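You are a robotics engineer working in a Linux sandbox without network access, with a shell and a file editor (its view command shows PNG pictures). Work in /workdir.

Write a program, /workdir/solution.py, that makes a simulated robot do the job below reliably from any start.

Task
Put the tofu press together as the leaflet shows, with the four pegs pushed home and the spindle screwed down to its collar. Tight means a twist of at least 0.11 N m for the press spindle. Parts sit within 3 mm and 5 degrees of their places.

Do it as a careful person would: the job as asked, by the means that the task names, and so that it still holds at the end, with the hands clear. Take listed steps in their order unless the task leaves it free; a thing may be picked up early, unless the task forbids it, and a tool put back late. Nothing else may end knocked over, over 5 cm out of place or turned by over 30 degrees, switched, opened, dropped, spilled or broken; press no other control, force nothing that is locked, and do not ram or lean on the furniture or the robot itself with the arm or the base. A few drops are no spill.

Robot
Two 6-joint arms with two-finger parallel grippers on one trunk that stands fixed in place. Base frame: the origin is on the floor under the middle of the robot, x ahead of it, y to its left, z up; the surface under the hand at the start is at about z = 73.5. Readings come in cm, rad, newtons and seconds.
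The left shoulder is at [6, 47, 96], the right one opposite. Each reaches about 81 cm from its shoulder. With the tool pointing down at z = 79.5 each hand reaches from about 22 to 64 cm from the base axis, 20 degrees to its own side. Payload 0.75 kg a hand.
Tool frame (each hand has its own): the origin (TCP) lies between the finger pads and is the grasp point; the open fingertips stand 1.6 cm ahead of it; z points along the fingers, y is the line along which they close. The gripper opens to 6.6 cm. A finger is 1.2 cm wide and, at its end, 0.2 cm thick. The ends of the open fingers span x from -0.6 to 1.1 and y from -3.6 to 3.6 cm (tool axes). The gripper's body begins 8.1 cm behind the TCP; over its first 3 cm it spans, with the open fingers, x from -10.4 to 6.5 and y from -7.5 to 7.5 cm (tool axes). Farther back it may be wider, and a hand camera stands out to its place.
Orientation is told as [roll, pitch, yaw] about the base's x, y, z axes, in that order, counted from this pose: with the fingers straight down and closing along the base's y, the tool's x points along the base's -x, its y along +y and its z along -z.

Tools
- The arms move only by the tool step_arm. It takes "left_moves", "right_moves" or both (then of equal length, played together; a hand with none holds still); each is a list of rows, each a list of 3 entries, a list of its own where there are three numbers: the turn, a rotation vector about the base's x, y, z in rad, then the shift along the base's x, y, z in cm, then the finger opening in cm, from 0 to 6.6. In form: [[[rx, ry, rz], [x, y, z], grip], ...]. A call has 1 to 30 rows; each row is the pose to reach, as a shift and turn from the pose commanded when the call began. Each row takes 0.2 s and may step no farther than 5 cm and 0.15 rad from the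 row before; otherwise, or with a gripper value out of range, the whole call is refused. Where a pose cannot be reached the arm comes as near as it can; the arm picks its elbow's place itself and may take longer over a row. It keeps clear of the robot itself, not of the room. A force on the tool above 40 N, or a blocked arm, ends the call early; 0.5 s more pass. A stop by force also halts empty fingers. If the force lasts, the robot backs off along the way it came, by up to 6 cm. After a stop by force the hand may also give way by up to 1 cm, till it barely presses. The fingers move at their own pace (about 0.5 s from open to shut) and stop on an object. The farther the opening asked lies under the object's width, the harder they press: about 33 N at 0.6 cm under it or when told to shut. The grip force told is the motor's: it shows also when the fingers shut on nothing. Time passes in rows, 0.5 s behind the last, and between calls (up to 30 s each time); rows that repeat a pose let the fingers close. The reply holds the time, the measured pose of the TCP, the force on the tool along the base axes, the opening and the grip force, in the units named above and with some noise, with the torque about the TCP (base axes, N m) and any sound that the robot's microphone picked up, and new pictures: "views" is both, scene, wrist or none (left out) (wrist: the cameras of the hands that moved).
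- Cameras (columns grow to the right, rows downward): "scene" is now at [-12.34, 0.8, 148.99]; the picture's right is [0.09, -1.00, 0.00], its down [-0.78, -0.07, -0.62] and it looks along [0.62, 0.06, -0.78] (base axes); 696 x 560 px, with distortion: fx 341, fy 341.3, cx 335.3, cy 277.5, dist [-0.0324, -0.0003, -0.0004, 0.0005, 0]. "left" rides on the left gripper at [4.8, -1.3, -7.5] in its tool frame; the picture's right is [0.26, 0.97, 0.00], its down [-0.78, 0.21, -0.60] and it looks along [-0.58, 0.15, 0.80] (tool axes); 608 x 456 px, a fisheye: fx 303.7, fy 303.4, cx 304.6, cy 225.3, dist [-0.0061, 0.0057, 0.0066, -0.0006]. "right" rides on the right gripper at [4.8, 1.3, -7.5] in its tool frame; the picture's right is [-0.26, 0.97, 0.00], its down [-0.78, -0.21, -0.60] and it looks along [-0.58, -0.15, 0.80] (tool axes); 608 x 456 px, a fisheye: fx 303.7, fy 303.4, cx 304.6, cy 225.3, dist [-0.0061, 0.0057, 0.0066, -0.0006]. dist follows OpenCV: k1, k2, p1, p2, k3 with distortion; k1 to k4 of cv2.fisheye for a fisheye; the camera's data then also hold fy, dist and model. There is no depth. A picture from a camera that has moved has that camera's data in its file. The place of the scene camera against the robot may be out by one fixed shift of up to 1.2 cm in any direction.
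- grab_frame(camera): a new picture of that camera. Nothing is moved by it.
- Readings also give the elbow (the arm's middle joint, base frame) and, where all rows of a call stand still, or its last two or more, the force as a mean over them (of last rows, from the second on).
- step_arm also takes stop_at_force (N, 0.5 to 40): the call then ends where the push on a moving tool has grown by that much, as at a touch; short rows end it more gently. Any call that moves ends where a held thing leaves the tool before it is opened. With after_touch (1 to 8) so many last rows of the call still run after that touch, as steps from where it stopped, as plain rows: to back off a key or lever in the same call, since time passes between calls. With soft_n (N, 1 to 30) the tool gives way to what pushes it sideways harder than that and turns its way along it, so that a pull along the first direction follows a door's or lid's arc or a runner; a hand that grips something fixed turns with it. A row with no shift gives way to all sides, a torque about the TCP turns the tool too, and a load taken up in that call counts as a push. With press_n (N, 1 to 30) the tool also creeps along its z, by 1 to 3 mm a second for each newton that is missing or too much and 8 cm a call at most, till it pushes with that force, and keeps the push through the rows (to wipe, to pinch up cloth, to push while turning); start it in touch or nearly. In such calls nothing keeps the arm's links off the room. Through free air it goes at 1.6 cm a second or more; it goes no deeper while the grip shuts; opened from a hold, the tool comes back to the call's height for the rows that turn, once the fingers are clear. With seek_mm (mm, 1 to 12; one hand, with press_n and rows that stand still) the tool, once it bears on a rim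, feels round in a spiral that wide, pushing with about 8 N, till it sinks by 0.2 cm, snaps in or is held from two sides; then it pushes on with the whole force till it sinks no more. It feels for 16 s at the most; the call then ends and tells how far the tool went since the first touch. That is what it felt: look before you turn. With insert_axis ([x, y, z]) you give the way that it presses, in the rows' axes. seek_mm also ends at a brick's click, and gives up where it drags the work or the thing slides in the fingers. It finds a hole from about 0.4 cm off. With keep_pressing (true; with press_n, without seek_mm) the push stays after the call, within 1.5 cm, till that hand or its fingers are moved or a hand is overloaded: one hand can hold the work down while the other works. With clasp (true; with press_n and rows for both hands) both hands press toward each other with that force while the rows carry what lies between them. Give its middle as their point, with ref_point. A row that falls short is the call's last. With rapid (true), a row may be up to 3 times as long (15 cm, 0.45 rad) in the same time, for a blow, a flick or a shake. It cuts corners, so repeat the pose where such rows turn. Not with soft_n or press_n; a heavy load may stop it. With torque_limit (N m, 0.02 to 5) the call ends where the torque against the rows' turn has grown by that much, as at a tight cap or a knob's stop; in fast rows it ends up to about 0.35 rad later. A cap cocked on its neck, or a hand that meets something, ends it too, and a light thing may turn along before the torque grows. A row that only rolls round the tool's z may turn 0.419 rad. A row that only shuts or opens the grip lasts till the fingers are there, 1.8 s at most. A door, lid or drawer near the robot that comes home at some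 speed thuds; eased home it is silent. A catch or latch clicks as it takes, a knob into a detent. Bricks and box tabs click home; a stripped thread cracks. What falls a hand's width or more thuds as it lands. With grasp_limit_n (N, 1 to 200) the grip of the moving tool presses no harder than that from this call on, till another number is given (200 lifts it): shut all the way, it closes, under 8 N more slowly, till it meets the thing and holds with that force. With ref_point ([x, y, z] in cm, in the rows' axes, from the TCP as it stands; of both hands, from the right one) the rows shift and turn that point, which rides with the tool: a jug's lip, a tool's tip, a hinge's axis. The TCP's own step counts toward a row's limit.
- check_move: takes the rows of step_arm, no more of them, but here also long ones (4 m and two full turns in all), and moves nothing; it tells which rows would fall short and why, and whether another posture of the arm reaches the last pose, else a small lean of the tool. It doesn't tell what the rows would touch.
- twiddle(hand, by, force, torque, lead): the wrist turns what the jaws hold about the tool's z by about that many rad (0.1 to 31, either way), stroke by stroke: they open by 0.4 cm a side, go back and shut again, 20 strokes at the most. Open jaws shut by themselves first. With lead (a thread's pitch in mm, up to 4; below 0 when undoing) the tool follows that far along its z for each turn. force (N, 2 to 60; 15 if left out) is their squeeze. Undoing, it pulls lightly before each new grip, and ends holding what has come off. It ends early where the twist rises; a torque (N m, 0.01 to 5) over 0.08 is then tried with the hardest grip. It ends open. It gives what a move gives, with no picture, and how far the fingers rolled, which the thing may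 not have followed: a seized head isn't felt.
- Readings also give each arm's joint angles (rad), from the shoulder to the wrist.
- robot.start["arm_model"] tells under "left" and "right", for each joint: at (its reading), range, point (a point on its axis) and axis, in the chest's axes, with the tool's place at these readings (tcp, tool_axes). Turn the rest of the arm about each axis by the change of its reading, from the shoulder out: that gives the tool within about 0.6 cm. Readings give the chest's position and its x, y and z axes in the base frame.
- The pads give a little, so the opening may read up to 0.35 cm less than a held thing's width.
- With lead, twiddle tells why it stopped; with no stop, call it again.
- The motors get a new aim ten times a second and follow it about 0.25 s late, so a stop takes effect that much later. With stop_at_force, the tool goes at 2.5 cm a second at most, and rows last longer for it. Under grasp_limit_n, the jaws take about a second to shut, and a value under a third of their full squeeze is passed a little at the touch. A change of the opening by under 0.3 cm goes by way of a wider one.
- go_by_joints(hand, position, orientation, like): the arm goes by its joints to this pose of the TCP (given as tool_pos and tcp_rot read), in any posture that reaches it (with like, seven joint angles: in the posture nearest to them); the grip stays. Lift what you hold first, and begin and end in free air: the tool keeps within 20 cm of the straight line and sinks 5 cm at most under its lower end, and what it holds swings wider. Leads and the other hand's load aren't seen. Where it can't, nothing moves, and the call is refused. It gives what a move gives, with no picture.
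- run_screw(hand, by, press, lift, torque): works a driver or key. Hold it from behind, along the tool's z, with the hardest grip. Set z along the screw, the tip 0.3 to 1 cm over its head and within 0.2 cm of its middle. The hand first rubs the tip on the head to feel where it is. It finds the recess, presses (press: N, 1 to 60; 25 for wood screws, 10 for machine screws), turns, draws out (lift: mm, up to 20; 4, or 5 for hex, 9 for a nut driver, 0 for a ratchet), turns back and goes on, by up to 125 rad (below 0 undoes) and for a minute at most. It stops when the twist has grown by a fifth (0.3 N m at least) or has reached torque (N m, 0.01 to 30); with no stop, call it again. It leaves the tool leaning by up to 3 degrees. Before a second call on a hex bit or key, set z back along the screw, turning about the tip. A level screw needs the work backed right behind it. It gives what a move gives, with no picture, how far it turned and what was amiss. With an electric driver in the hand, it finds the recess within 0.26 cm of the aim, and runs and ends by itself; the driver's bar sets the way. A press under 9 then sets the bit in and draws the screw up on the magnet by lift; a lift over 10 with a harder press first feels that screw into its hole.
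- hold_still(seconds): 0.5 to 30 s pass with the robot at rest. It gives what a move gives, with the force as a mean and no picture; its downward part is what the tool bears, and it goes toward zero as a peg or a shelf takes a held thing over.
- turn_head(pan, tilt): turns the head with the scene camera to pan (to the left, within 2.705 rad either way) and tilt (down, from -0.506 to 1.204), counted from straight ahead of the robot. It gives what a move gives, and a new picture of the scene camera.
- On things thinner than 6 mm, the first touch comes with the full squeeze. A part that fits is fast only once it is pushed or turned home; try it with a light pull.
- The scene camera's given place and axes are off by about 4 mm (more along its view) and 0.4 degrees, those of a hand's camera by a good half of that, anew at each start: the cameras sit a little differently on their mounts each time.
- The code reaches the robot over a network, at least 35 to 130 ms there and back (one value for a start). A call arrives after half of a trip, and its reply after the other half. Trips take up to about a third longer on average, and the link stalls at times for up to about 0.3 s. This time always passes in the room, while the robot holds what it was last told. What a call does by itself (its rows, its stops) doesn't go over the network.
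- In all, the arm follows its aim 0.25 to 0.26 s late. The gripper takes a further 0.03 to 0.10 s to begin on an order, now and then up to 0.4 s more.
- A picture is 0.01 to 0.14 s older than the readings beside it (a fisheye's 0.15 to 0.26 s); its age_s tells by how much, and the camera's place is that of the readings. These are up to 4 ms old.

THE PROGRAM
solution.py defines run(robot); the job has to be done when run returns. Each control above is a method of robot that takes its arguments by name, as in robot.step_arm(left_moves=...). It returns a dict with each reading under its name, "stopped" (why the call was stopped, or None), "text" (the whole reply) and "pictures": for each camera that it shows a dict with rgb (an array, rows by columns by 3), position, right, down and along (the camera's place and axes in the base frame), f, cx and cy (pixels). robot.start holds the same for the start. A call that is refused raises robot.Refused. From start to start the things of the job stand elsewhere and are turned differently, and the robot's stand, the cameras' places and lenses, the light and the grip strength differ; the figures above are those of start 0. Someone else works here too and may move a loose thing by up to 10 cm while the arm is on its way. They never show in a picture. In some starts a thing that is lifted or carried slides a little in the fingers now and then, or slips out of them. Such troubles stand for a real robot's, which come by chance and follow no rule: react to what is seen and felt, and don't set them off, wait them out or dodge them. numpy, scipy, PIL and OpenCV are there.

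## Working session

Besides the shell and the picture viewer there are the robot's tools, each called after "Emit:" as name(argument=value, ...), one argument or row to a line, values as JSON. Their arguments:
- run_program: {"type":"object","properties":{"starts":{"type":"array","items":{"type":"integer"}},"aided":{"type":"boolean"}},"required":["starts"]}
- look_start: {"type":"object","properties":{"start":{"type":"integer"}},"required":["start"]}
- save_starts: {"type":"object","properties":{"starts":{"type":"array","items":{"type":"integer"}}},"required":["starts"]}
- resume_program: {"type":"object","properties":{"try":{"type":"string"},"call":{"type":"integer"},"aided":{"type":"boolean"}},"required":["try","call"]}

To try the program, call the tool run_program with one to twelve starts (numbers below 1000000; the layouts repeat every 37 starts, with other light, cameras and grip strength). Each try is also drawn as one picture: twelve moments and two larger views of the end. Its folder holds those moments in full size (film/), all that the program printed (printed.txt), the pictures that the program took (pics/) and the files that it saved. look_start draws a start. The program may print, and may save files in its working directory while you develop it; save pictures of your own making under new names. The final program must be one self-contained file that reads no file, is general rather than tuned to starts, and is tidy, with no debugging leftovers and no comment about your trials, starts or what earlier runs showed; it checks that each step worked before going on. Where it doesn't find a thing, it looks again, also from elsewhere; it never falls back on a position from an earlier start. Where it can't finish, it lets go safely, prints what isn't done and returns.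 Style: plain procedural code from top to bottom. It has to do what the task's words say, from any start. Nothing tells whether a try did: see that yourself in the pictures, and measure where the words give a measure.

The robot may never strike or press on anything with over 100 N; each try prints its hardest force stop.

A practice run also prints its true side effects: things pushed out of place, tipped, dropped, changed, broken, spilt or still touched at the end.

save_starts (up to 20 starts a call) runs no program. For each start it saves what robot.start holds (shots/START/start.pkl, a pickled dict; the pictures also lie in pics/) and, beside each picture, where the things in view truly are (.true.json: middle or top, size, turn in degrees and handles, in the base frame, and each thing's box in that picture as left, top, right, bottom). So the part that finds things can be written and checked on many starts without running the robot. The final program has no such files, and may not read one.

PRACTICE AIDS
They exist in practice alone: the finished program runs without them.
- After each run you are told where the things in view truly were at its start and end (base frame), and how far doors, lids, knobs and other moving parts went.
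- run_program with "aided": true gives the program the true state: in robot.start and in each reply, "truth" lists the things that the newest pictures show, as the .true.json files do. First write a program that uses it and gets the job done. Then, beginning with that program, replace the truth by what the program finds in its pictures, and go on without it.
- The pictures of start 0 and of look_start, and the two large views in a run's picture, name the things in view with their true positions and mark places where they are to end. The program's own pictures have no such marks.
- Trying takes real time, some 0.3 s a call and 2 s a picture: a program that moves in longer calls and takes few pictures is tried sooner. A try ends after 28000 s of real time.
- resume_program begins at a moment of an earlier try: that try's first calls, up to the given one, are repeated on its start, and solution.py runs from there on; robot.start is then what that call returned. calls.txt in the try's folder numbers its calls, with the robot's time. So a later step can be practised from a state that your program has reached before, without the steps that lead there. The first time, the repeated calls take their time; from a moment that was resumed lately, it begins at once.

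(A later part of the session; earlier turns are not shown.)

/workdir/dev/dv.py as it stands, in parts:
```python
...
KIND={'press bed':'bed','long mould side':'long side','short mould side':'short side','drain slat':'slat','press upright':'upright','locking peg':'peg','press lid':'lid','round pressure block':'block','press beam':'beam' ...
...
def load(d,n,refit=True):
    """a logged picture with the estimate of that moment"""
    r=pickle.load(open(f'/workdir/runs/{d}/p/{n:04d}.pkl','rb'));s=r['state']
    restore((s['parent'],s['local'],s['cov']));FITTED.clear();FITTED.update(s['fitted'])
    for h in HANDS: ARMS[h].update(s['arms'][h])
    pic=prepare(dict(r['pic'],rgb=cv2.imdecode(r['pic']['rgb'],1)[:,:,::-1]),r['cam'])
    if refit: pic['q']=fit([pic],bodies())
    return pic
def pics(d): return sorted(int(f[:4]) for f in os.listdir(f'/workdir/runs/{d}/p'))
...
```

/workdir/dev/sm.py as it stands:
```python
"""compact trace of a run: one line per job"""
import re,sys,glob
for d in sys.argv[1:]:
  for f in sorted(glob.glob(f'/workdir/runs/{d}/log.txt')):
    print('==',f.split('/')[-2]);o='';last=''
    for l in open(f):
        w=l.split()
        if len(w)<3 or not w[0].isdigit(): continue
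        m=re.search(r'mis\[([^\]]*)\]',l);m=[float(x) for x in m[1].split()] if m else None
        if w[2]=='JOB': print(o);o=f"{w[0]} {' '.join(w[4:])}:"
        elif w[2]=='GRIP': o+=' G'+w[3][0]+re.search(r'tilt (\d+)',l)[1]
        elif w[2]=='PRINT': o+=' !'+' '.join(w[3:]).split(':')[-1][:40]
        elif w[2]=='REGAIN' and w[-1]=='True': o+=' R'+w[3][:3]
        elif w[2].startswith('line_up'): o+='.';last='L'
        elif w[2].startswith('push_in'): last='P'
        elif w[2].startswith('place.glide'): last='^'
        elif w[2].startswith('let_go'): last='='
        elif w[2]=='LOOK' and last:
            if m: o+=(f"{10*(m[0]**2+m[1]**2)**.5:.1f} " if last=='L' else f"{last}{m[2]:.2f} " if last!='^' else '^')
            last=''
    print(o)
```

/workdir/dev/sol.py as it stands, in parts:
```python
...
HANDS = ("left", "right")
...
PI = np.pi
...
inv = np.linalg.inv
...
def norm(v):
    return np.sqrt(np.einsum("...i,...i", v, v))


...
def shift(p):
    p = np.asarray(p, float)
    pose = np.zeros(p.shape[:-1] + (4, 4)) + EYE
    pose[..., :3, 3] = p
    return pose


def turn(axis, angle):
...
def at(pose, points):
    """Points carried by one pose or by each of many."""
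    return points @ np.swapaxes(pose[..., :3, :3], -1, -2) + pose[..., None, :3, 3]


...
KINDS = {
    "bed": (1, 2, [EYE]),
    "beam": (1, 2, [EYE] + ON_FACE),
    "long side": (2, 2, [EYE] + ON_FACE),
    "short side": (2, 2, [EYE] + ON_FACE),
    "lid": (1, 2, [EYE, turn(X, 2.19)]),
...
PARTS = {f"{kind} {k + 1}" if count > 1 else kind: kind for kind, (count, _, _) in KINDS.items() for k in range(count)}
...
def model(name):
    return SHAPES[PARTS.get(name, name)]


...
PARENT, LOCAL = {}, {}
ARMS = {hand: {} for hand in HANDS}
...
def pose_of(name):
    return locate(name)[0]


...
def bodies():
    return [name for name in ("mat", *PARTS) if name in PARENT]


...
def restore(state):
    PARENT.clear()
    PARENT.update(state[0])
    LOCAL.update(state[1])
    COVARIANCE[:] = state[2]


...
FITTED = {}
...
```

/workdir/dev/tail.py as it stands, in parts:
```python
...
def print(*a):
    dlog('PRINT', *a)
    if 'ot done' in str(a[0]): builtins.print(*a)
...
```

View /workdir/dev/a.png

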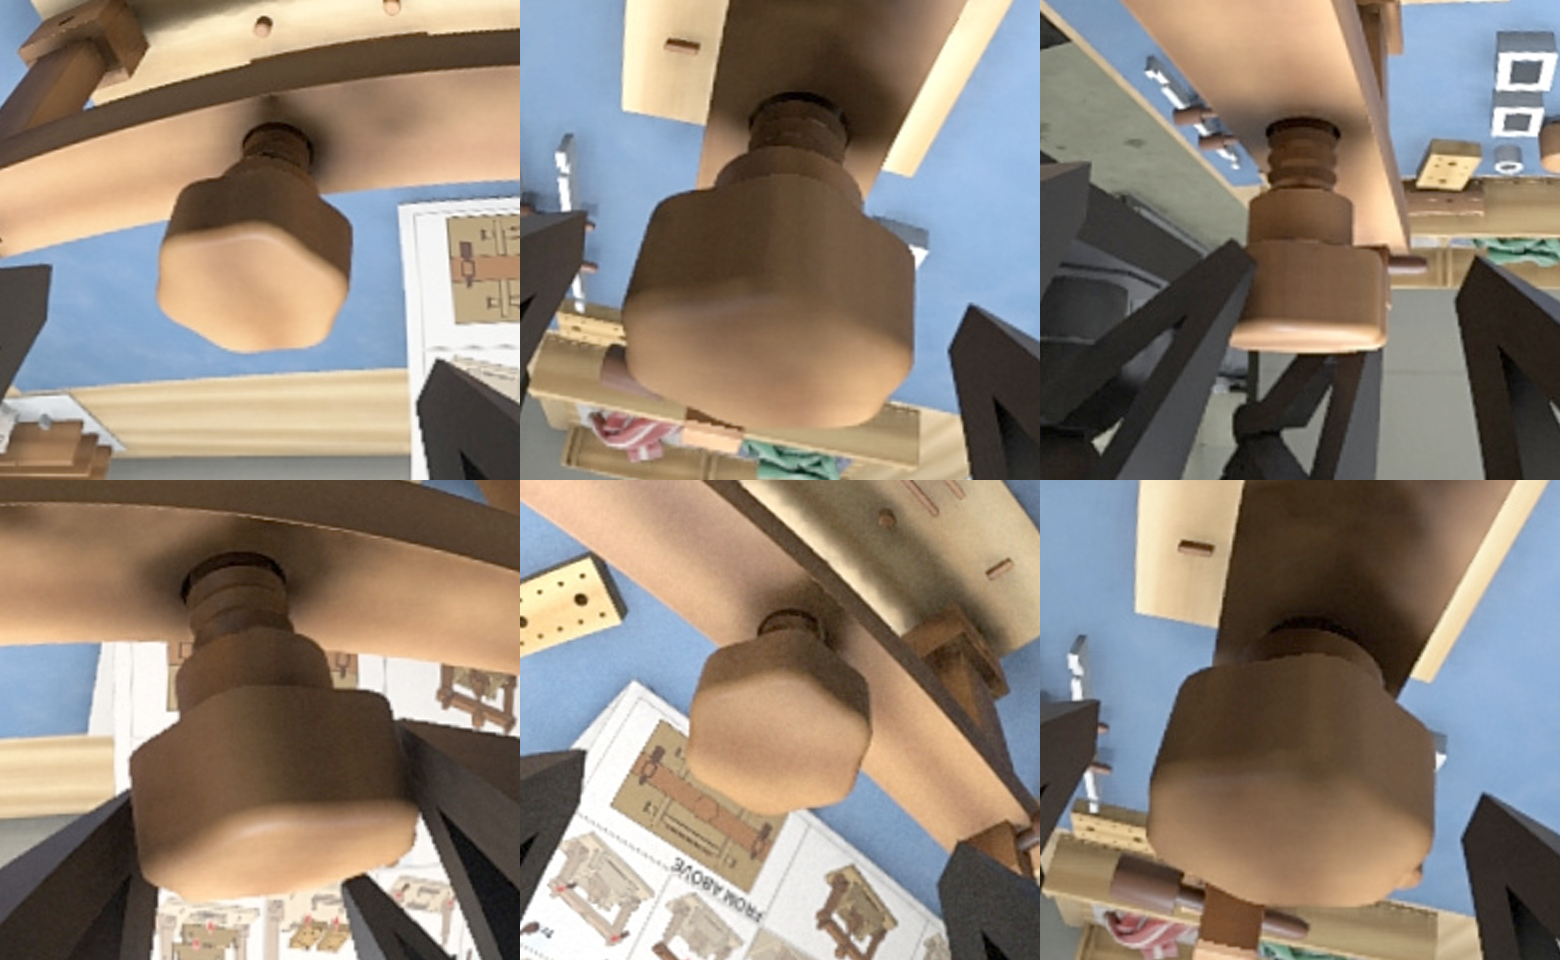

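```bash
cd /workdir/dev && ls ../runs/009_start43 | head -30; cat > q2.py <<'E'
from dv import *
for d in ('009_start43','009_start47','009_start40'):
    ns=pics(d);done=0
    for n in ns[::-1]:
        r=pickle.load(open(f'/workdir/runs/{d}/p/{n:04d}.pkl','rb'))
        T=[t for t in (r['truth'] or []) if t['name']=='locking peg' and t['centre'][2]>85]
        if len(T)==2:
            load(d,n)
            b=[t for t in r['truth'] if t['name'] in('press bed','press upright','press beam','press spindle')]
            print(d,n)
            for t in T+b: print('  ',t['name'],t['centre'],t['size'],t['yaw'])
            for nm in bodies()[1:]:
                if PARENT[nm]!='mat' or nm=='bed':
                    P=pose_of(nm)
                    if 'peg' in nm: print('  est',nm,at(P,np.array([[0,0,3.4]]))[0],'axis yaw',np.degrees(np.arctan2(P[1,2],P[0,2])).round(1),'droop',np.degrees(np.arcsin(P[2,2])).round(1),P[:3,0])
                    else: print('  est',nm,P[:3,3],np.degrees(np.arctan2(P[1,0],P[0,0])).round(1),np.degrees(P[:2,2]))
            break
E
python q2.py
```

```text
calls.pkl
calls.txt
ck_238.pkl
ck_25.pkl
ck_303.pkl
ck_371.pkl
ck_466.pkl
ck_511.pkl
ck_85.pkl
end.pkl
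film
film.png
log.txt
p
pics
printed.txt
solution.py
009_start43 619
   locking peg [47.3, -8.9, 92.4] [1.6, 6.8, 1.6] 84.0
   locking peg [47.1, 14.0, 92.4] [1.6, 6.8, 1.6] 95.0
   press bed [48.0, 2.5, 77.5] [28.0, 16.0, 5.6] -90.0
   press upright [48.0, 14.0, 85.5] [3.0, 2.0, 17.6] 90.0
   press upright [48.0, -9.0, 85.5] [3.0, 2.0, 17.6] 89.0
   press beam [48.0, 2.5, 90.8] [28.0, 3.6, 2.2] 90.0
  est bed [48.275  2.501 74.811] 90.1 [-0.378 -0.084]
  est beam [48.23   2.609 89.93 ] 89.7 [-0.196  0.076]
  est upright 1 [48.218 -9.033 76.848] 90.0 [-0.012 -0.766]
  est upright 2 [48.222 14.06  76.893] -90.0 [-0.175 -0.244]
  est spindle [48.263  2.457 87.684] 29.0 [-0.559  0.761]
  est peg 1 [47.436 14.064 92.55 ] axis yaw 180.0 droop -4.3 [ 0.075  0.024 -0.997]
  est peg 4 [47.44  -8.904 92.616] axis yaw 179.9 droop -3.7 [ 0.055 -0.496 -0.866]
009_start47 544
   locking peg [47.2, 24.1, 92.4] [1.6, 6.8, 1.6] 87.0
   locking peg [47.2, 1.0, 92.4] [1.6, 6.8, 1.6] 83.0
   press bed [48.0, 12.5, 77.5] [28.0, 16.0, 5.6] -90.0
   press upright [48.0, 24.0, 85.5] [3.0, 2.0, 17.6] -90.0
   press upright [48.0, 1.0, 85.5] [3.0, 2.0, 17.6] -90.0
   press beam [48.0, 12.5, 90.8] [28.0, 3.6, 2.2] -90.0
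  est bed [47.311 12.609 74.422] 89.8 [-0.192 -0.12 ]
  est beam [47.312 12.573 89.491] -90.0 [ 0.171 -0.061]
  est upright 1 [47.301 24.14  76.507] -90.2 [ 0.103 -0.201]
  est upright 2 [47.271  1.003 76.509] -90.4 [ 0.143 -0.315]
  est spindle [47.134 12.507 88.319] -28.1 [ 1.179 -0.549]
  est peg 3 [46.535  0.959 92.106] axis yaw 178.4 droop -4.1 [ 0.062 -0.253 -0.966]
  est peg 4 [46.599 24.142 92.215] axis yaw -178.5 droop -3.3 [ 0.062 -0.257 -0.964]
009_start40 554
   locking peg [48.7, -4.1, 92.4] [1.6, 6.8, 1.6] -91.0
   locking peg [48.0, 18.7, 92.4] [1.6, 6.8, 1.6] 91.0
   press bed [49.1, 7.3, 77.5] [28.0, 16.0, 5.6] -88.0
   press upright [48.7, 18.8, 85.5] [3.0, 2.0, 17.6] 92.0
   press upright [49.4, -4.2, 85.5] [3.0, 2.0, 17.6] -88.0
   press beam [49.1, 7.4, 90.8] [28.0, 3.6, 2.2] -88.0
  est bed [49.118  7.327 75.04 ] 91.5 [ 0.148 -0.024]
  est beam [49.219  7.347 90.08 ] -88.8 [0.003 0.162]
  est upright 1 [49.259 -4.23  77.129] -88.9 [0.541 0.477]
  est upright 2 [48.808 18.849 77.123] -88.3 [ 0.037 -0.026]
  est peg 1 [48.395 18.935 92.651] axis yaw -178.7 droop -2.4 [ 0.042 -0.017 -0.999]
  est peg 4 [48.834 -4.07  92.725] axis yaw -179.1 droop -1.9 [-0.035  0.707  0.706]
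```

```bash
cd /workdir/dev && cat > q3.py <<'E'
from dv import *
import glob
for d in sys.argv[1:]:
    print(d);last={}
    for n in pics(d):
        r=pickle.load(open(f'/workdir/runs/{d}/p/{n:04d}.pkl','rb'));tr=r['truth'] or []
        b=[t for t in tr if t['name']=='press bed']
        if b: B=shift(b[0]['centre'])@turn(Z,np.radians(b[0]['yaw']));B=B@turn(Z,PI*(B[0,1]<0))
        for t in tr:
            if t['name']=='locking peg' and n>30:
                c=at(inv(B),np.array([t['centre']]))[0]
                if abs(abs(c[0])-11.5)<1 and -2.5<c[1]<1:
                    k=(c[0]>0,c[2]>5);v=(round(c[1],1),round(c[2]+2.8,1),int(t['yaw']))
                    if not last.get(k) or last[k][-1][1:]!=v: last.setdefault(k,[]).append((n,*v))
    for k,v in last.items(): print('  ',k,' '.join(f'{n}:{a},{z},{y}' for n,a,z,y in v))
E
python q3.py 007_start0 007_start10 007_start2 007_start7 009_start40 009_start43 009_start47; python sm.py '007*' | grep -E "==|peg"; python sm.py '009_start4[037]' | grep -E "==|peg"
```

```text
007_start0
   (np.False_, np.False_) 231:-0.6,4.0,96 255:-0.7,4.0,96
   (np.True_, np.False_) 351:-0.6,3.9,96
007_start10
   (np.False_, np.False_) 242:-0.6,3.9,89 248:-0.6,3.9,90 345:-0.7,3.9,90
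   (np.True_, np.False_) 345:-0.6,4.1,90 351:-0.7,4.0,89 405:-0.7,3.9,90
007_start2
   (np.False_, np.False_) 280:-0.6,3.9,88 286:-0.6,3.9,90 360:-0.7,3.9,90 388:-0.5,3.9,90
   (np.True_, np.False_) 382:-0.5,3.9,-91 388:-0.7,3.9,-89
007_start7
   (np.False_, np.False_) 295:-0.5,4.0,-89 318:-0.5,3.9,-90
   (np.True_, np.False_) 374:-0.7,4.0,98 380:-0.8,4.0,78 448:-0.8,4.0,79 471:-0.8,4.0,80 482:-0.8,4.0,81
009_start40
   (np.False_, np.True_) 289:-2.3,17.7,88 293:-1.3,17.7,89 297:-0.3,17.7,89 303:-0.7,17.7,89 319:-0.7,17.7,88 345:-0.8,17.7,88 349:-0.7,17.7,88 354:-0.6,17.7,88 355:-0.6,17.7,89 363:-0.7,17.7,89 384:-0.6,17.7,89 389:-0.7,17.7,90 393:-0.7,17.7,89 410:-0.4,17.7,90 415:-0.6,17.7,90 441:-0.7,17.7,90 454:-0.5,17.7,90 458:-0.7,17.7,91 467:-0.8,17.7,91 514:-0.6,17.7,91 519:-0.6,17.7,92 535:-0.6,17.7,91 543:-0.6,17.7,92 547:-0.4,17.7,92 553:-0.7,17.7,91
   (np.True_, np.True_) 539:-2.3,17.8,-88 543:-1.1,17.8,-87 547:-0.3,17.7,-88 553:-0.8,17.7,-91
009_start43
   (np.False_, np.True_) 356:-2.0,17.7,90 360:-0.9,17.7,89 364:-0.2,17.7,90 370:-0.6,17.7,93 425:-0.6,17.7,94 433:-0.4,17.7,93 439:-0.7,17.7,94 459:-0.6,17.7,94 460:-0.7,17.7,94 510:-0.8,17.7,94 527:-0.8,17.7,93 534:-0.8,17.7,94 540:-0.8,17.7,93 546:-0.8,17.7,94 583:-0.9,17.7,95 589:-0.9,17.7,94 601:-1.0,17.7,94 613:-0.9,17.7,95
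   (np.True_, np.True_) 425:-2.2,17.7,90 429:-1.0,17.7,90 433:-0.2,17.8,90 439:-0.7,17.7,87 455:-0.8,17.7,87 459:-0.4,17.7,91 465:-0.6,17.7,86 481:-0.7,17.7,86 492:-0.6,17.7,86 500:-0.7,17.7,86 504:-0.5,17.7,91 510:-0.7,17.7,89 534:-0.7,17.7,86 546:-0.7,17.7,85 553:-0.7,17.7,84 559:-0.8,17.7,85 577:-0.7,17.7,86 583:-0.8,17.7,87 589:-0.8,17.7,84 595:-0.7,17.7,84 613:-0.8,17.7,83 619:-0.7,17.7,84
009_start47
   (np.False_, np.True_) 272:-2.2,17.7,90 276:-1.0,17.7,90 280:-0.2,17.7,90 286:-0.6,17.7,85 338:-0.7,17.7,85 339:-0.6,17.7,85 342:-0.4,17.7,86 348:-0.6,17.7,85 404:-0.8,17.7,85 411:-0.7,17.7,85 427:-0.6,17.7,82 433:-0.7,17.7,82 448:-0.6,17.7,83 452:-0.2,17.8,95 458:-0.6,17.7,87 475:-0.7,17.7,87 481:-0.7,17.7,86 503:-0.8,17.7,86 539:-0.8,17.7,87
   (np.True_, np.True_) 334:-2.3,17.7,90 338:-1.2,17.7,90 342:-0.3,17.7,90 348:-0.7,17.7,88 366:-0.7,17.7,87 404:-0.8,17.7,86 411:-0.7,17.7,85 427:-0.7,17.7,83 448:-0.7,17.7,82 452:-0.5,17.7,84 458:-0.7,17.7,82 475:-0.8,17.7,82 503:-0.8,17.7,83
== 007_start0
146 left peg: ! the right hand missed the peg ! the right hand missed the peg Gr0 Gl47P4.06 P0.03 ^
238 right peg: ! the force on the tool passed its limit  Gr10 RpegP4.63  RpegP4.08 P-0.02 ^
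358 slat: Gr0 Rpeg Gl107 Gr78 Gl69 Rpeg Gr102 Gl65 Gr75 Gl66P0.72 P0.05 ^
== 007_start10
146 left peg: ! the right hand missed the peg ! the right hand missed the peg Gr20 Gl53P4.05 P0.03 ^
249 right peg: ! the right hand missed the peg Gr19 Gl77P4.10 P0.02 ^
== 007_start2
198 left peg: Gr0 Gl47P3.88 P0.03 ^
287 right peg: Gr0 Gl63P4.63 P4.63 P4.22 P0.00 ^
== 007_start7
176 left peg: ! the right hand missed the peg Gr18 Rpeg Gl32P4.65 P4.08 P0.05 ^
302 right peg: ! the right hand missed the peg Gr19 Gl46P3.95 P0.04 ^
== 009_start40
210 upper left peg: Gr0 Gl81..0.9 P3.99 P3.81 P3.83 ^...1.5 ..1.5 .0.6 P3.97 P3.31 P1.99 P0.83 P-0.06 =-0.05 
304 upper right peg: Gr0 Rpeg Gl67..0.7 P4.05  RuprP3.84 P3.86 P3.85 ^...2.1 ....0.3 P4.09 P3.80 P3.79 ^.0.9 ..0.9 P3.99  RuprP3.83  RbeaP3.78  Rupr^..0.9 ...0.5 P3.87  ! the left arm cannot reach Rbea..0.1 P4.01  RuprP3.60 P3.53  ! the left arm cannot reach ! the right hand missed the peg Gr50...0.4 P3.95 P3.66 P3.68 ^.1.3 P3.94 P2.80 P1.77 P0.65 P-0.05 =0.03 
== 009_start43
303 upper left peg: Gr0 Gl80....1.6 ..1.0 P3.99 P2.61  RuprP1.74 P0.40 P-0.05 =0.05 
371 upper right peg: Gr0 Rpeg Gl43...1.4 ...0.9 P3.97 P2.89 P1.61 P0.38  RuprP-0.03  Rpeg=0.17  Gr4P-0.10 =-0.01 
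511 spindle: Gl30 Gl31 Gl31 Gl31 Gl31 Gl31 Gl30 Gl30 Gl30 Gl31 Gl30 Gl31 Gl31 Gl31 Rpeg Gl30 Gl31 Gl30
== 009_start47
225 upper left peg: Gr0 Gl77..0.7 P3.80 P2.80 P1.69 P0.65 P-0.03 =0.02 
287 upper right peg: Gr0 Gl73..0.5 P4.06 P2.96 P1.76 P0.56 P0.02 =0.08 
349 spindle: ! the right hand missed the spindle ! the right hand missed the spindle Gr60....1.8 ....2.2 ....1.5 P4.72 P3.45 P2.47  RpegP2.06 =2.06 
434 upper left peg: Gl15P-0.07 =0.06 
```

```bash
cd /workdir/dev && ./lg 009_start43 335 371;  ./lg 009_start47 330 445 | grep -E "push_in|let_go|GRIP|JOB|PRINT|LOOK" | tail -32
```

```text
 335 350.7 line_up.settle l n3 e[-0.08 -0.09 0.03] F[-10.6,8.5,-1.9] mis[-0.02 0.1 5.03][0.1 -0.1 -0.1]
 336 351.9 line_up.settle l n3 e[-0.09 -0.06 0.01] F[-8.8,9.2,-0.9] mis[-0. 0.07 5.04][0.1 -0. 0.1]
 337 353.2 line_up.settle l n3 e[0.05 -0.04 0.12] F[-8.0,7.4,-1.9] mis[-0.12 0.04 4.9][0.1 -0. -0.1]
 340 354.0 LOOK lr 0.2s bed:388/0.75 peg 1:55/0.71 bed [-8.51 0.05 90.07] mis[-0.15 0.05 4.8][0. -0. -0.]
 341 355.6 line_up.settle l n3 e[0.09 -0.02 0.03] F[-9.6,7.9,-1.3] mis[-0.05 0.03 4.86][0.1 0.2 0.1]
 342 356.8 line_up.settle l n3 e[-0.02 0.01 -0.01] F[-8.8,7.5,-1.7] mis[0.01 0.01 4.97][0.3 -0. -0.]
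 345 357.6 LOOK lr 0.2s bed:401/0.76 peg 1:50/0.74 bed [-8.51 0.05 90.03] mis[-0.07 -0.07 4.94][0.1 0.8 -0.1]
 346 359.3 push_in.glide l n3 e[0.01 -0.08 -0.02] F[-10.6,8.5,-1.9] mis[-0.01 0.1 3.94][0.2 0.2 -0.2]
 349 360.1 LOOK lr 0.2s bed:381/0.76 peg 1:64/0.71 bed [-8.5 0.04 90.01] mis[0.06 0.02 3.99][0.1 -1. -0.4]
 350 361.7 push_in.glide l n3 e[0.13 0.04 -0.02] F[-8.3,5.9,0.2] mis[0.03 -0.03 2.67][0.1 -0.1 -0.1]
 353 362.5 LOOK lr 0.2s bed:395/0.77 peg 1:43/0.78 bed [-8.49 0.04 90.03] mis[-0.04 -0.01 2.61][0.2 0.6 -0.2]
 354 364.1 push_in.glide l n3 e[-0.04 -0.1 0.03] F[-10.9,7.2,-0.2] mis[-0.02 0.12 1.44][0.2 -0.1 -0.1]
 357 364.9 REGAIN upright 2 True
 357 364.9 LOOK lr 0.5s bed:432/0.74 peg 1:37/0.80 bed [-8.48 0.03 89.85] mis[-0.11 0.11 1.74][-0.2 0.9 0.2]
 358 366.9 push_in.glide l n3 e[-0.14 -0.06 0.05] F[-12.3,9.1,-0.3] mis[-0.05 0.05 0.68][-0.1 -0. 0.1]
 361 367.8 LOOK lr 0.2s bed:475/0.73 peg 1:33/0.72 bed [-8.53 0.02 90.13] mis[0. 0.04 0.4][0.3 -1. -0.]
 362 369.2 push_in.glide l n2 e[-0.07 -0.02 0.02] F[-12.3,9.0,-1.0] mis[-0. 0.02 -0.33][-0. -0.1 0.]
 365 370.0 LOOK lr 0.2s bed:505/0.74 peg 1:33/0.68 bed [-8.48 0.02 89.87] mis[-0.01 -0.02 -0.05][-0.2 0.5 0.1]
 366 371.2 let_go.glide l n1 e[-0. 0. 0.] F[2.4,-0.6,1.1] mis[-0.01 -0.02 -0.05][-0.2 0.5 0.1]
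 368 373.6 get_clear.glide l n3 e[0.02 0.01 -0.36] F[0.3,0.0,-5.6] mis[-0.01 -0.02 -0.05][-0.2 0.5 0.1]
 371 374.4 LOOK lr 0.2s bed:483/0.72 peg 1:80/0.53 bed [-8.59 0. 90.12] mis[-0.09 -0.01 0.05][0.2 1.5 0.1]
 371 374.4 JOB fit_part upper right peg
 340 369.1 push_in.glide l n3 e[-0.06 -0.2 -0.04] F[-11.1,11.3,0.3] mis[0.1 0.2 -0.34][0.2 -0.1 -0.4]
 343 369.9 LOOK lr 0.2s bed:209/0.69 peg 1:20/0.64 peg 2:49/0.70 peg 3:60/0.73 bed [-8.47 0.08 90.63] mis[0.08 0.17 0.02][0.6 0.1 -0.3]
 344 371.2 let_go.glide l n1 e[0. 0. -0.] F[0.2,0.7,0.8] mis[0.08 0.17 0.02][0.6 0.1 -0.3]
 349 374.6 LOOK lr 0.2s bed:225/0.75 peg 1:20/0.70 peg 2:49/0.67 peg 3:95/0.70 bed [-8.53 0.1 89.84] mis[0.06 0.16 0.08][0.8 1.6 -0.3]
 349 374.6 JOB fit_part spindle
 353 383.9 LOOK r 0.1s bed:96/0.78 spindle:107/0.69 bed [-8.53 0.1 89.85] 
 358 388.4 LOOK r 0.1s bed:104/0.76 spindle:97/0.66 bed [-8.53 0.1 89.89] 
 361 392.4 PRINT spindle: the right hand missed the spindle
 366 397.1 LOOK r 0.1s bed:90/0.77 spindle:105/0.74 bed [-8.53 0.1 89.89] 
 371 401.6 LOOK r 0.1s bed:106/0.77 spindle:97/0.67 bed [-8.54 0.1 89.9] 
 374 405.7 PRINT spindle: the right hand missed the spindle
 378 409.5 LOOK r 0.1s bed:90/0.78 spindle:105/0.75 bed [-8.53 0.1 89.9] 
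 382 412.8 LOOK r 0.1s bed:95/0.78 spindle:98/0.67 bed [-8.54 0.1 89.93] 
 384 415.6 GRIP right spindle w 4.16 3.88 at [-0.18 -0.32 8.16] z [0.43 0.75 -0.5] tilt 60 off [-0.06 -0. -0.03 0. -0. 0.]
 391 433.4 LOOK lr 0.1s bed:44/0.82 spindle:195/0.66 peg 4:31/0.53 bed [-8.52 0.09 89.91] mis[-0.26 -0.13 6.13][-1.5 1.3 0.4]
 398 439.8 LOOK lr 0.1s bed:43/0.83 spindle:211/0.68 bed [-8.52 0.08 89.93] mis[0.1 -0.15 5.9][-0.2 -0.1 -0.3]
 405 445.8 LOOK lr 0.1s bed:43/0.80 spindle:201/0.68 bed [-8.52 0.08 90.02] mis[0.17 0.14 5.65][0.1 -0. -0.3]
 412 452.0 LOOK lr 0.2s bed:43/0.82 spindle:208/0.64 bed [-8.51 0.08 89.95] mis[-0.06 -0.14 5.79][-0.1 0. -0.3]
 413 453.6 push_in.glide r n3 e[0.18 -0.08 0.32] F[2.3,3.2,3.8] mis[0.24 0.05 4.77][0.2 -0.3 -0.1]
 416 454.4 LOOK lr 0.1s bed:44/0.82 spindle:189/0.64 bed [-8.51 0.07 89.88] mis[0.19 -0.08 4.72][-0.4 0.1 -0.3]
 417 456.0 push_in.glide r n3 e[0.19 0.01 -0.03] F[-4.0,-7.9,0.5] mis[0.14 0.08 3.49][-0.1 0.1 -0.3]
 420 456.8 LOOK lr 0.1s bed:44/0.82 spindle:168/0.63 bed [-8.5 0.08 89.91] mis[0.19 0.16 3.45][0. -0.3 -0.3]
 421 458.4 push_in.glide r n3 e[0.12 0.13 0.38] F[7.9,14.8,1.1] mis[0.04 0.19 2.63][0.1 -0. -0.1]
 424 459.3 LOOK lr 0.1s bed:46/0.81 spindle:167/0.60 bed [-8.51 0.1 89.9] mis[-0.03 0.21 2.47][0.4 -0. 0.]
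 425 460.9 push_in.glide r n3 e[0.07 0.13 0.65] F[1.0,4.3,4.5] mis[-0.01 0.22 2.06][0.5 0.1 0.2]
 428 461.7 LOOK lr 0.4s bed:43/0.80 spindle:153/0.65 bed [-8.49 0.12 89.9] mis[-0.02 0.06 2.06][0.2 -0.1 0.2]
 429 463.1 let_go.glide r n1 e[-0.03 -0.04 0.01] F[-8.3,-15.4,-3.9] mis[-0.05 -0.02 2.06][0. 0.1 0.1]
 434 466.6 LOOK lr 0.1s bed:43/0.81 spindle:183/0.69 bed [-8.5 0.1 89.97] mis[0.03 0.05 2.06][0.3 -0.6 0.2]
 434 466.6 JOB fit_part upper left peg
 437 474.0 LOOK l 0.1s bed:257/0.74 peg 4:45/0.65 bed [-8.52 0.1 89.98] mis[-0.17 0.32 0.16][5.4 2.9 1.4]
 442 478.5 LOOK l 0.1s bed:231/0.72 peg 4:43/0.67 bed [-8.52 0.09 89.94] mis[-0.19 0.3 0.17][5.3 2.9 1.4]
 445 482.1 GRIP left peg 4 w 1.46 1.6 at [-0.47 0.27 5.4] z [0.85 -0.49 0.17] tilt 15 off [0.09 -0. -0.01 0. 0. -0.]
```

```bash
cd /workdir/dev && python sm.py '009*' | grep -v -E "peg:|^$" | cut -c1-330
```

```text
== 009_start40
25 left upright: Gl29....1.2 ....3.1 ..1.3 P2.76 P1.45 P0.16 P0.06 =0.05 
81 right upright: Gr30....2.3 ....4.3 ....1.7 P3.46 ^....2.1 ....3.2 .2.2 P2.90 P1.70 P0.52 P0.12 =0.11 
165 beam: Gl10....0.2 P3.83 P2.31 P0.78 P0.08 =0.08 
554 spindle: ! no hand can grip the spindle ! no hand can grip the spindle ! no hand can grip the spindle ! no hand can grip the spindle ! no hand can grip the spindle ! no hand can grip the spindle
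555 withdrawing: ! spindle, screwing the spindle down
== 009_start43
25 left upright: Gr79....3.6 ....1.4 ....1.4 P2.96 P1.82 P0.55 P0.04 =0.03 
85 right upright: Gr30..1.2 ....1.7 ....0.5 P3.48 ^...2.7 ..2.2 ....3.8 P3.69 ^....2.8 ....2.5 ....1.5 P3.71 ^..2.0 P3.70 ^..2.3 ....2.2 ....3.1 P2.93 P1.86 P0.72 P0.11 =0.12 
238 beam: Gl19..1.4 ....0.5 ..1.6 P4.18 P3.85 P3.84 P2.20 P0.37 P0.14 =0.08 
466 spindle: Gr40....0.7 P4.69 P3.35 P2.27 P2.02 =2.03 
511 spindle: Gl30 Gl31 Gl31 Gl31 Gl31 Gl31 Gl30 Gl30 Gl30 Gl31 Gl30 Gl31 Gl31 Gl31 Rpeg Gl30 Gl31 Gl30
== 009_start44
25 left upright: Gr79....0.5 .1.5 ....3.6 P3.83 ^....3.7 ....1.7 ....2.2 P3.90 ^....1.1 P3.02 P1.39 P0.29 P0.30 P0.31 P0.30 P0.31 ^....2.5 ....4.3 ....1.7 P3.58 ^....1.7 ....4.4 ....0.4 P2.72 P1.86 P0.73 P0.10 =0.08 
213 right upright: Gr49...1.2 ....1.6 ...2.7 P3.64 ^....3.3 ....1.8 ....1.1 P3.40 ^....3.4 ...2.1 ....1.8 P3.12 P2.01 P0.86 P0.03 =0.05 
329 beam: ! no hand can grip the beam ! no hand can grip the beam ! no hand can grip the beam ! no hand can grip the beam ! no hand can grip the beam ! no hand can grip the beam
331 withdrawing: ! beam, upper left peg, upper right peg, 
== 009_start47
25 left upright: Gl49..1.5 .1.7 ....4.4 P3.45 ^....1.4 .0.5 P3.66 ^...1.6 ....0.8 P2.85 P1.58 P0.44 P0.06 =0.07 
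118 right upright: Gr30....5.3 ....0.9 ...0.4 P3.02 P1.97 P0.76 P0.08 =0.07 
176 beam: Gl0....0.4 P3.90 P2.91 P1.86 P0.47 P0.09 =0.08 
349 spindle: ! the right hand missed the spindle ! the right hand missed the spindle Gr60....1.8 ....2.2 ....1.5 P4.72 P3.45 P2.47  RpegP2.06 =2.06 
459 spindle: Gl20 Gl20 ! the left hand missed the spindle ! the left hand missed the spindle ! the left hand missed the spindle ! the left hand missed the spindle ! the left hand missed the spindle ! the left hand missed the spindle
548 withdrawing: ! screwing the spindle down
== 009_start77
25 left slat: Gr40 Rspi Gl45..1.4 ....1.1 ...0.4 P0.26 P0.02 =0.03 
88 right slat: Gr30....2.4 ...0.9 ....1.4 P0.63 P0.06 =0.04 
138 far long side: Gl18....3.8 ....1.3 ....4.4 P0.56 ^....1.3 ....2.0 ....0.6 P0.73 ^....1.1 ....2.1 ...1.9 P0.74 ^....3.6 ....1.3 ....2.4 P0.67 ^....1.0 ....1.7 ....0.5 P0.75 ^ ! the far long side does not go in....2.7 ...1.0 ....3.3 P0.71 
== 009_start81
25 left slat: Gr10 Gl36....1.7 ...1.3 ..0.5 P0.40 P-0.00 =0.01 
88 right slat: Gr40....1.0 P0.44 P0.02 =0.02 
126 far long side: Gl39..2.2 ....0.9 ....0.8 P0.72 ^....3.7 ....0.5 P0.70 ^...1.2 ....0.4 ....0.1 P0.70 ^....3.7 ....3.6 ..4.2 P0.74 ^....1.0 ....1.8 ..1.0 P0.24 P-0.01 =-0.01 
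279 near long side: Gl10....1.1 P0.37 P0.37 P0.37 P0.37 P0.36 ^....1.0 ....3.4 ....0.4 P0.73 ^.1.4 ....0.9 ....3.3 P0.72 ^...0.4 ....2.0 ....2.9 P0.75 ^....4.2 ....2.1 ....3.6 P0.74 ^ ! the near long side does not go in....2.7 ....0.6 ...2.5 P0.77 
== 009_start82
25 left slat: Gr49 Gl48...0.5 ....3.0 .0.9 P1.17 ^....2.1 ...0.9 ....0.8 P1.19 ^.2.4 .2.6 ....2.0 P0.43 P0.06 =0.04 
137 right slat: Gr19....0.7 P0.45 P0.08 =0.05 
175 far long side: Gl29..0.6 .1.6 .0.7 P0.71 ^....1.3 ....1.4 ....1.7 P0.77 ^....0.7 P0.70 ^...1.8 P0.35 P-0.02 =-0.00 
277 near long side: Gl11 Rlid....2.7 ....0.4 ....1.1 P0.04 P0.04 =0.06 
328 left short side: Rbed Gl0...0.8 ....2.5 ....0.5 P5.22 P3.96 P2.71 P1.60 P0.61 P0.08 =0.10 
392 right short side: Gl40....0.7 .0.1 ....2.2 P5.56 P4.40 P2.89 P1.78 P0.58 P-0.01 =0.01 
457 lid: Gl20....1.0 ...1.1 ....0.7 P3.80 P2.53 P1.38 P0.13 P0.03 =0.00 
519 block: Gl30....1.3 ....0.8 P0.43 P0.04 =0.02 
564 withdrawing: !The press is put together.
== 009_start84
25 left slat: Gl40....2.4 ....1.0 ...1.0 P1.12 ^...1.2 ..1.0 ...0.5 P0.35 P0.02 =0.02 
101 right slat: ! no hand can grip the slat ! no hand can grip the slat ! no hand can grip the slat ! no hand can grip the slat ! no hand can grip the slat ! no hand can grip the slat
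105 withdrawing: ! right slat, far long side, near long si
```

```bash
cd /workdir/dev && for r in 81 82 77; do echo == $r; grep -A1 "push_in.glide" ../runs/009_start$r/log.txt | grep -B1 "long side" | grep -v '^--' | tr -s ' ' | sed 's/\[ /[/g; s/ \]/]/g; s/, /,/g' | awk '{n=$1; s=$0; sub(/.*mis/,"",s); if ($3=="LOOK") print "  -> " n, s; else printf "%s %s ", n, s}' | head -12; done; grep GRIP ../runs/009_start8[12]/log.txt ../runs/009_start77/log.txt| grep long | cut -c1-200
```

```text
== 81
162 [-0.13 -0.1 0.77][-0.1 0.7 0.1]   -> 165 [-0.06 -0.32 0.72][-0.6 -0.3 0.2]
184 [-0.05 -0.15 0.68][-0.3 0.5 -0.1]   -> 187 [-0.03 -0.14 0.7][-0.4 0. -0.1]
212 [-0.18 -0.27 0.66][-0.4 0.6 0.3]   -> 215 [-0.18 -0.24 0.7][-0.3 0.1 0.3]
239 [0.15 -0.45 0.7][-0.4 0.6 0.5]   -> 242 [0.23 -0.34 0.74][-0.4 0. -0.1]
266 [-0.05 -0.05 0.23][-0.4 0.3 0.3]   -> 269 [-0.06 0.01 0.24][-0.3 0.2 0.2]
270 [-0.11 -0.04 0.][-0.2 0.4 0.]   -> 273 [-0.07 -0.07 -0.01][-0.2 0. -0.]
303 [0.13 0.1 0.41][0.1 -0.3 0.1]   -> 306 [0.3 0.08 0.37][-0.2 -2.5 -0.]
307 [0.16 0.15 0.34][0.2 -0.7 -0.1]   -> 310 [0.29 0.1 0.37][-0.3 -2.5 -0.]
312 [0.07 0.17 0.33][0.3 -0.4 0.1]   -> 315 [0.26 0.1 0.37][-0.3 -2.5 -0.]
317 [0.14 0.17 0.3][0.5 -0.6 0.1]   -> 320 [0.29 0.09 0.37][-0.2 -2.5 -0.]
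322 [0.19 0.12 0.31][0.2 -0.6 -0.1]   -> 325 [0.3 0.08 0.36][-0. -2.5 -0.1]
351 [0.12 0.25 0.7][0.2 -0.5 0.3]   -> 354 [0.19 0.23 0.73][0.4 -0.2 0.4]
== 82
206 [-0.15 -0.15 0.69][-0.1 0.5 0.2]   -> 209 [-0.11 -0.16 0.71][-0.2 -0. 0.1]
235 [-0.01 -0.39 0.75][-0.4 0.7 0.1]   -> 238 [0.19 -0.38 0.77][-0.3 -0.8 0.]
250 [-0.06 -0.13 0.68][-0.3 0.3 -0.1]   -> 253 [-0.14 -0.19 0.7][-0.3 0.3 -0.2]
264 [0.05 0.05 0.31][-0.3 0.2 -0.1]   -> 267 [-0.01 0.02 0.35][-0.4 0.2 -0.2]
268 [-0.11 0.01 -0.03][-0.2 0.3 -0.]   -> 271 [-0.06 -0.06 -0.02][-0.1 0.1 -0.]
315 [-0.02 -0.01 0.04][-0.2 0.2 -0.1]   -> 318 [0.02 0.06 0.04][-0.3 -0. -0.2]
319 [0.02 0.06 0.04][-0.3 -0. -0.2]   -> 322 [0.03 0.06 0.04][-0.4 -0. -0.2]
== 77
../runs/009_start81/log.txt: 136  174.7 GRIP left long side 1 w 1.01 1.1 at [0.62 0.   4.87] z [-0.64  0.   -0.77] tilt 39 off [-0.08  0.    0.09 -0.   -0.    0.  ]
../runs/009_start81/log.txt: 288  301.0 GRIP left long side 2 w 1.01 1.1 at [0.19 0.   5.24] z [ 0.17 -0.   -0.98] tilt 10 off [-0.12  0.   -0.06 -0.   -0.   -0.  ]
../runs/009_start82/log.txt: 185  201.4 GRIP left long side 1 w 0.99 1.1 at [ 0.56 -0.    4.97] z [-0.5   0.   -0.87] tilt 29 off [ 0.06  0.    0.   -0.   -0.    0.  ]
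../runs/009_start82/log.txt: 286  292.6 GRIP left long side 2 w 0.99 1.1 at [0.19 0.   5.24] z [ 0.17 -0.   -0.98] tilt 11 off [ 0.   -0.    0.05  0.    0.    0.  ]
../runs/009_start77/log.txt: 148  184.4 GRIP left long side 1 w 1.01 1.1 at [ 0.49 -0.    5.06] z [-0.34  0.   -0.94] tilt 18 off [ 0.05 -0.    0.01  0.    0.    0.  ]
```

```bash
cd /workdir/dev && cat top.py; python top.py 1 2 3 4 5 7 10 16 18 19 21 25 26 29 36 0
```

```text
from dv import *
def top(k=3.1,label=''):
    im=np.full((int(62*k),int(100*k),3),255,np.uint8)
    for n in bodies():
        b=model(n)
        for f,h in zip(b['frames'],b['half']):
            P=at(pose_of(n)@f,grid(BOTH,BOTH,BOTH)*h);u=np.c_[50-P[:,1],84-P[:,0]]*k
            c={'mat':(170,170,170),'slat':(0,0,255),'upright':(0,150,0),'block':(255,0,255),'lid':(255,120,0),'spindle':(0,180,255)}.get(PARTS.get(n,n),(0,0,0))
            cv2.polylines(im,[cv2.convexHull((u*16).astype(np.int32))],True,c,1,cv2.LINE_AA,4)
    for h in HANDS: cv2.circle(im,(int((50-47*SIDE[h])*k),int(78*k)),int(60*k),(200,230,200))
    cv2.putText(im,label,(12,18),0,.6,(0,0,0));return im
if __name__=='__main__':
    ims=[]
    for s in range(37):
        PARENT.clear()
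        for n,T in truth(s).items(): put(n,None,T,JOLT)
        ims.append(top(label=str(s)))
    tile(ims,5)
```

View /workdir/dev/a.png

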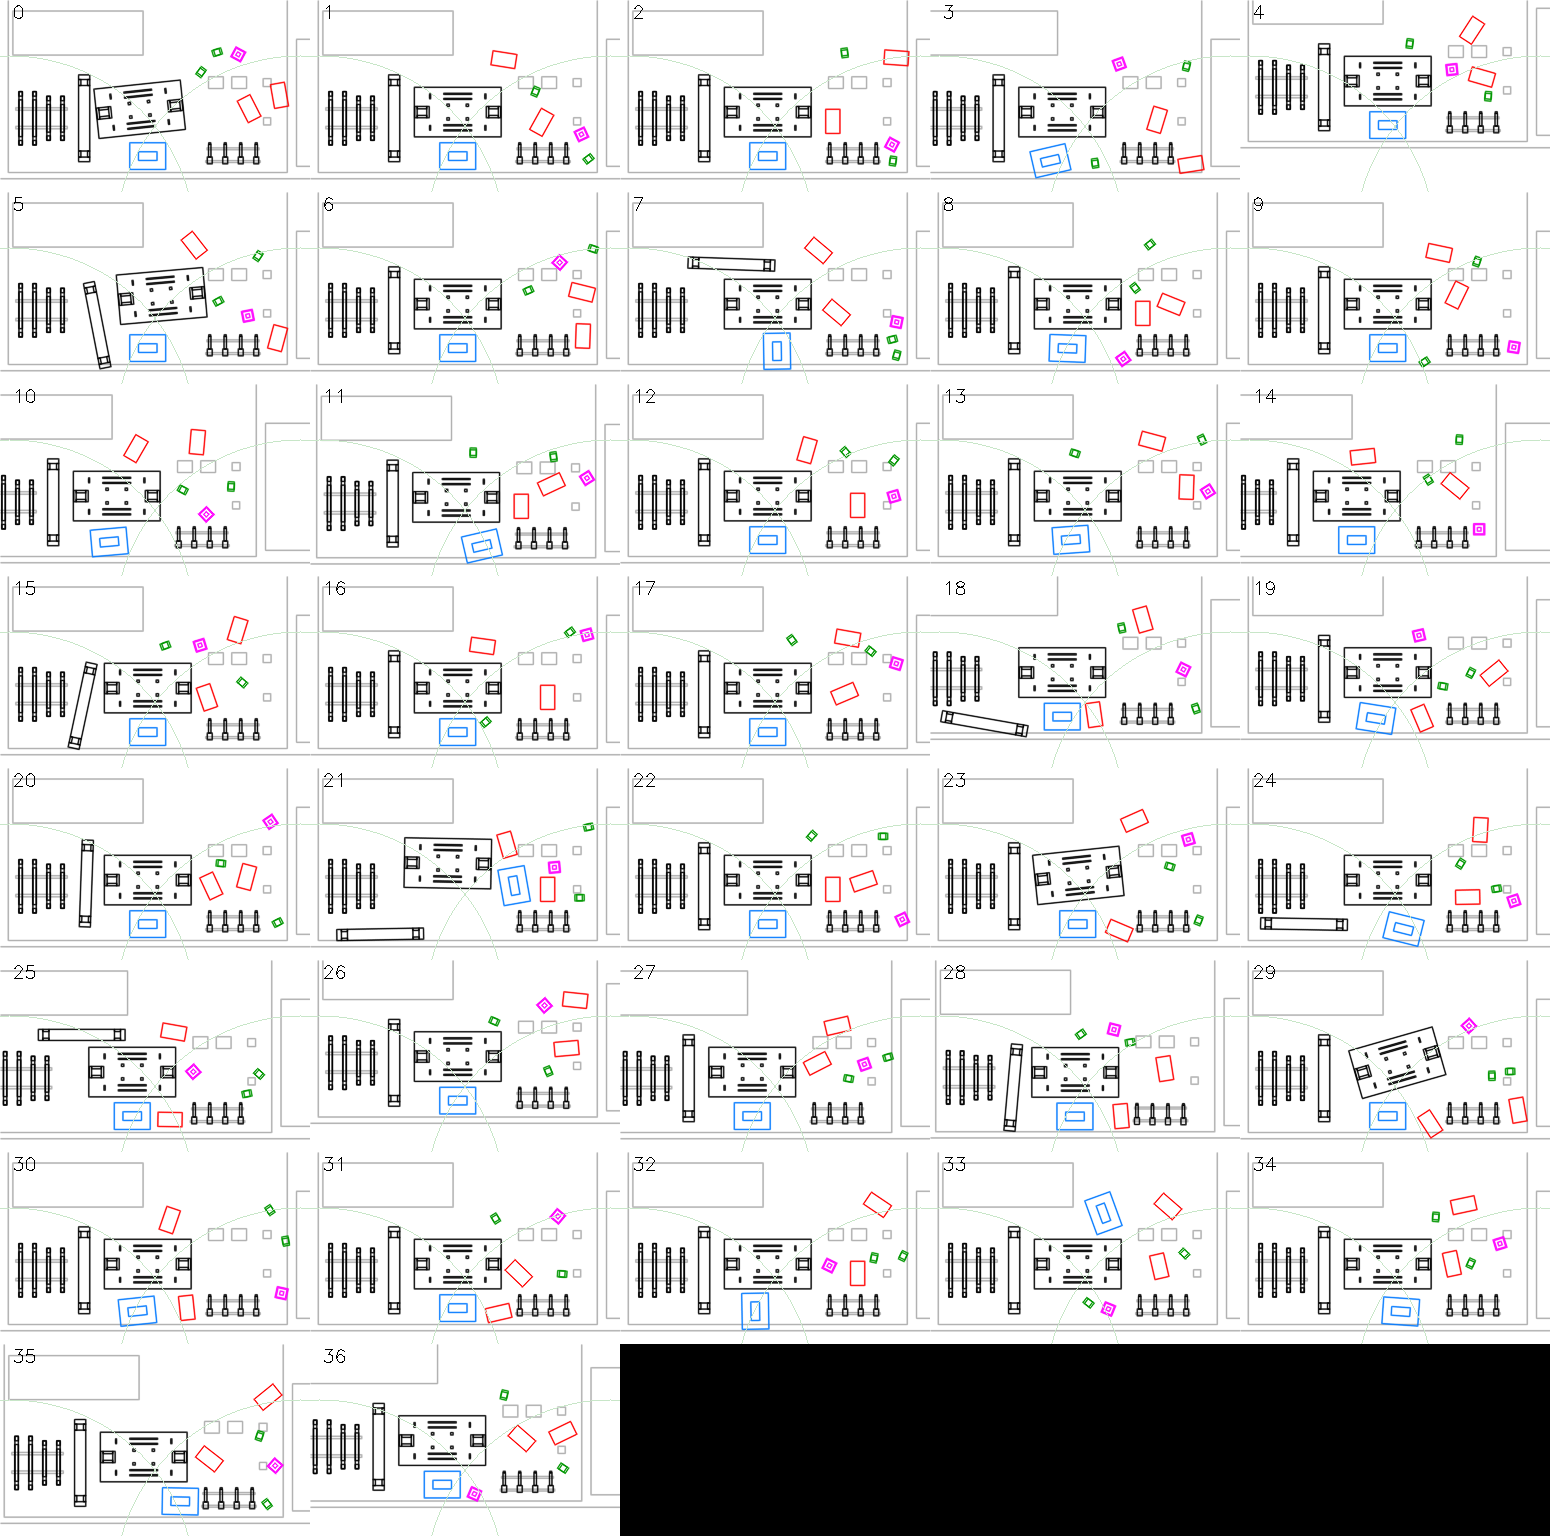

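```bash
cd /workdir/dev && cat > q4.py <<'E'
from dv import *
# truth vs estimate (relative to the bed) for held parts: report jumps
for d in sys.argv[1:]:
    last={};off=np.zeros(3);o=''
    for n in pics(d):
        r=pickle.load(open(f'/workdir/runs/{d}/p/{n:04d}.pkl','rb'));s=r['state'];tr=r['truth'] or []
        if n<25: continue
        restore((s['parent'],s['local'],s['cov']))
        for h in HANDS: ARMS[h].update(s['arms'][h])
        for nm in bodies()[1:]:
            c=[t for t in tr if KIND.get(t['name'],'spindle' if 'spindle' in t['name'] else '')==PARTS[nm]]
            if not c: continue
            P=model(nm)['points'];e=at(pose_of(nm),((P.min(0)+P.max(0))/2)[None])[0]
            dd=min((np.array(t['centre'])-e for t in c),key=norm)
            if nm=='bed': off=dd;continue
            dd=dd-off
            if .45<norm(dd)<(4 if KINDS[PARTS[nm]][0]>1 else 20) and norm(dd-last.get(nm,0))>.45: o+=f" {n}:{nm}@{PARENT[nm][0]}{dd.round(1)}";last[nm]=dd
    print(d,o[:900])
E
python q4.py 009_start77 009_start81 009_start82 009_start84 009_start40 009_start43 009_start44 009_start47
cat > q5.py <<'E'
from dv import *
import glob
for d,label in (('009_start44','beam'),('009_start40','spindle'),('009_start84','right slat')):
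    s=pickle.load(open(f'/workdir/runs/{d}/end.pkl','rb'));restore((s['parent'],s['local'],s['cov']));FITTED.clear();FITTED.update(s['fitted'])
    for h in HANDS: ARMS[h].update(s['arms'][h])
    print(d,{n:pose_of(n)[:3,3].round(1).tolist()+[round(pose_of(n)[2,2],1)] for n in bodies() if n[:3] in('bed','bea','spi','sla','blo')})
E
python q5.py | sed 's/np.float64//g'
```

```text
009_start77  153:long side 1@l[-0.1  0.1 -2. ] 160:long side 1@l[-0.3  0.1 -1.5]
009_start81  25:long side 1@m[-0.5 -0.1  0. ] 28:upright 1@m[ 0.5 -0.2  0. ] 28:upright 2@m[-0.8 -0.2  0. ] 28:block@m[ 0.5 -0.1  0. ] 44:long side 2@m[-0.4 -0.1 -0. ] 44:peg 1@m[ 0.4 -0.2  0. ] 81:peg 2@m[ 0.4 -0.2  0.1] 160:short side 1@m[-0.4 -0.  -0.1] 305:short side 2@m[-0.4 -0.  -0.1]
009_start82  292:lid@m[ 1.  -2.9  0.1]
009_start84 
009_start40  258:long side 2@m[-0.3 -0.3 -0.1] 454:upright 1@b[0.5 0.2 0. ]
009_start43 
009_start44  29:upright 1@m[ 0.5 -0.1 -0. ] 29:upright 2@m[ 0.4 -0.2  0. ] 29:block@m[ 0.5 -0.1 -0. ] 34:long side 1@m[-0.5 -0.1 -0. ] 50:long side 2@m[-0.5 -0.1 -0. ] 50:peg 1@m[ 0.5 -0.2 -0. ] 136:short side 1@m[-0.4 -0.3 -0. ] 136:peg 2@m[ 0.4 -0.2  0.1]
009_start47  348:peg 3@b[-0.4  0.2 -0.1] 458:peg 4@b[-0.3  0.1 -0.3]
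009_start44 {'bed': [48.6, 2.0, 74.9, (1.0)], 'beam': [61.7, 13.5, 75.0, (1.0)], 'slat 1': [45.6, -20.2, 74.9, (1.0)], 'slat 2': [65.6, -14.7, 75.0, (1.0)], 'spindle': [65.2, -36.4, 75.0, (1.0)], 'block': [42.3, -39.6, 74.9, (1.0)]}
009_start40 {'bed': [49.1, 7.3, 75.0, (1.0)], 'beam': [49.1, 7.3, 90.1, (1.0)], 'slat 1': [45.4, -23.1, 75.0, (1.0)], 'slat 2': [31.0, -33.9, 75.0, (1.0)], 'spindle': [66.0, -2.4, 75.2, (1.0)], 'block': [63.6, -11.0, 75.1, (1.0)]}
009_start84 {'bed': [47.5, 12.5, 74.6, (1.0)], 'beam': [45.5, 33.1, 74.7, (1.0)], 'slat 1': [47.6, 15.6, 76.7, (1.0)], 'slat 2': [64.9, -13.5, 74.6, (1.0)], 'spindle': [65.8, -23.0, 74.6, (1.0)], 'block': [41.6, -16.4, 74.6, (1.0)]}
```

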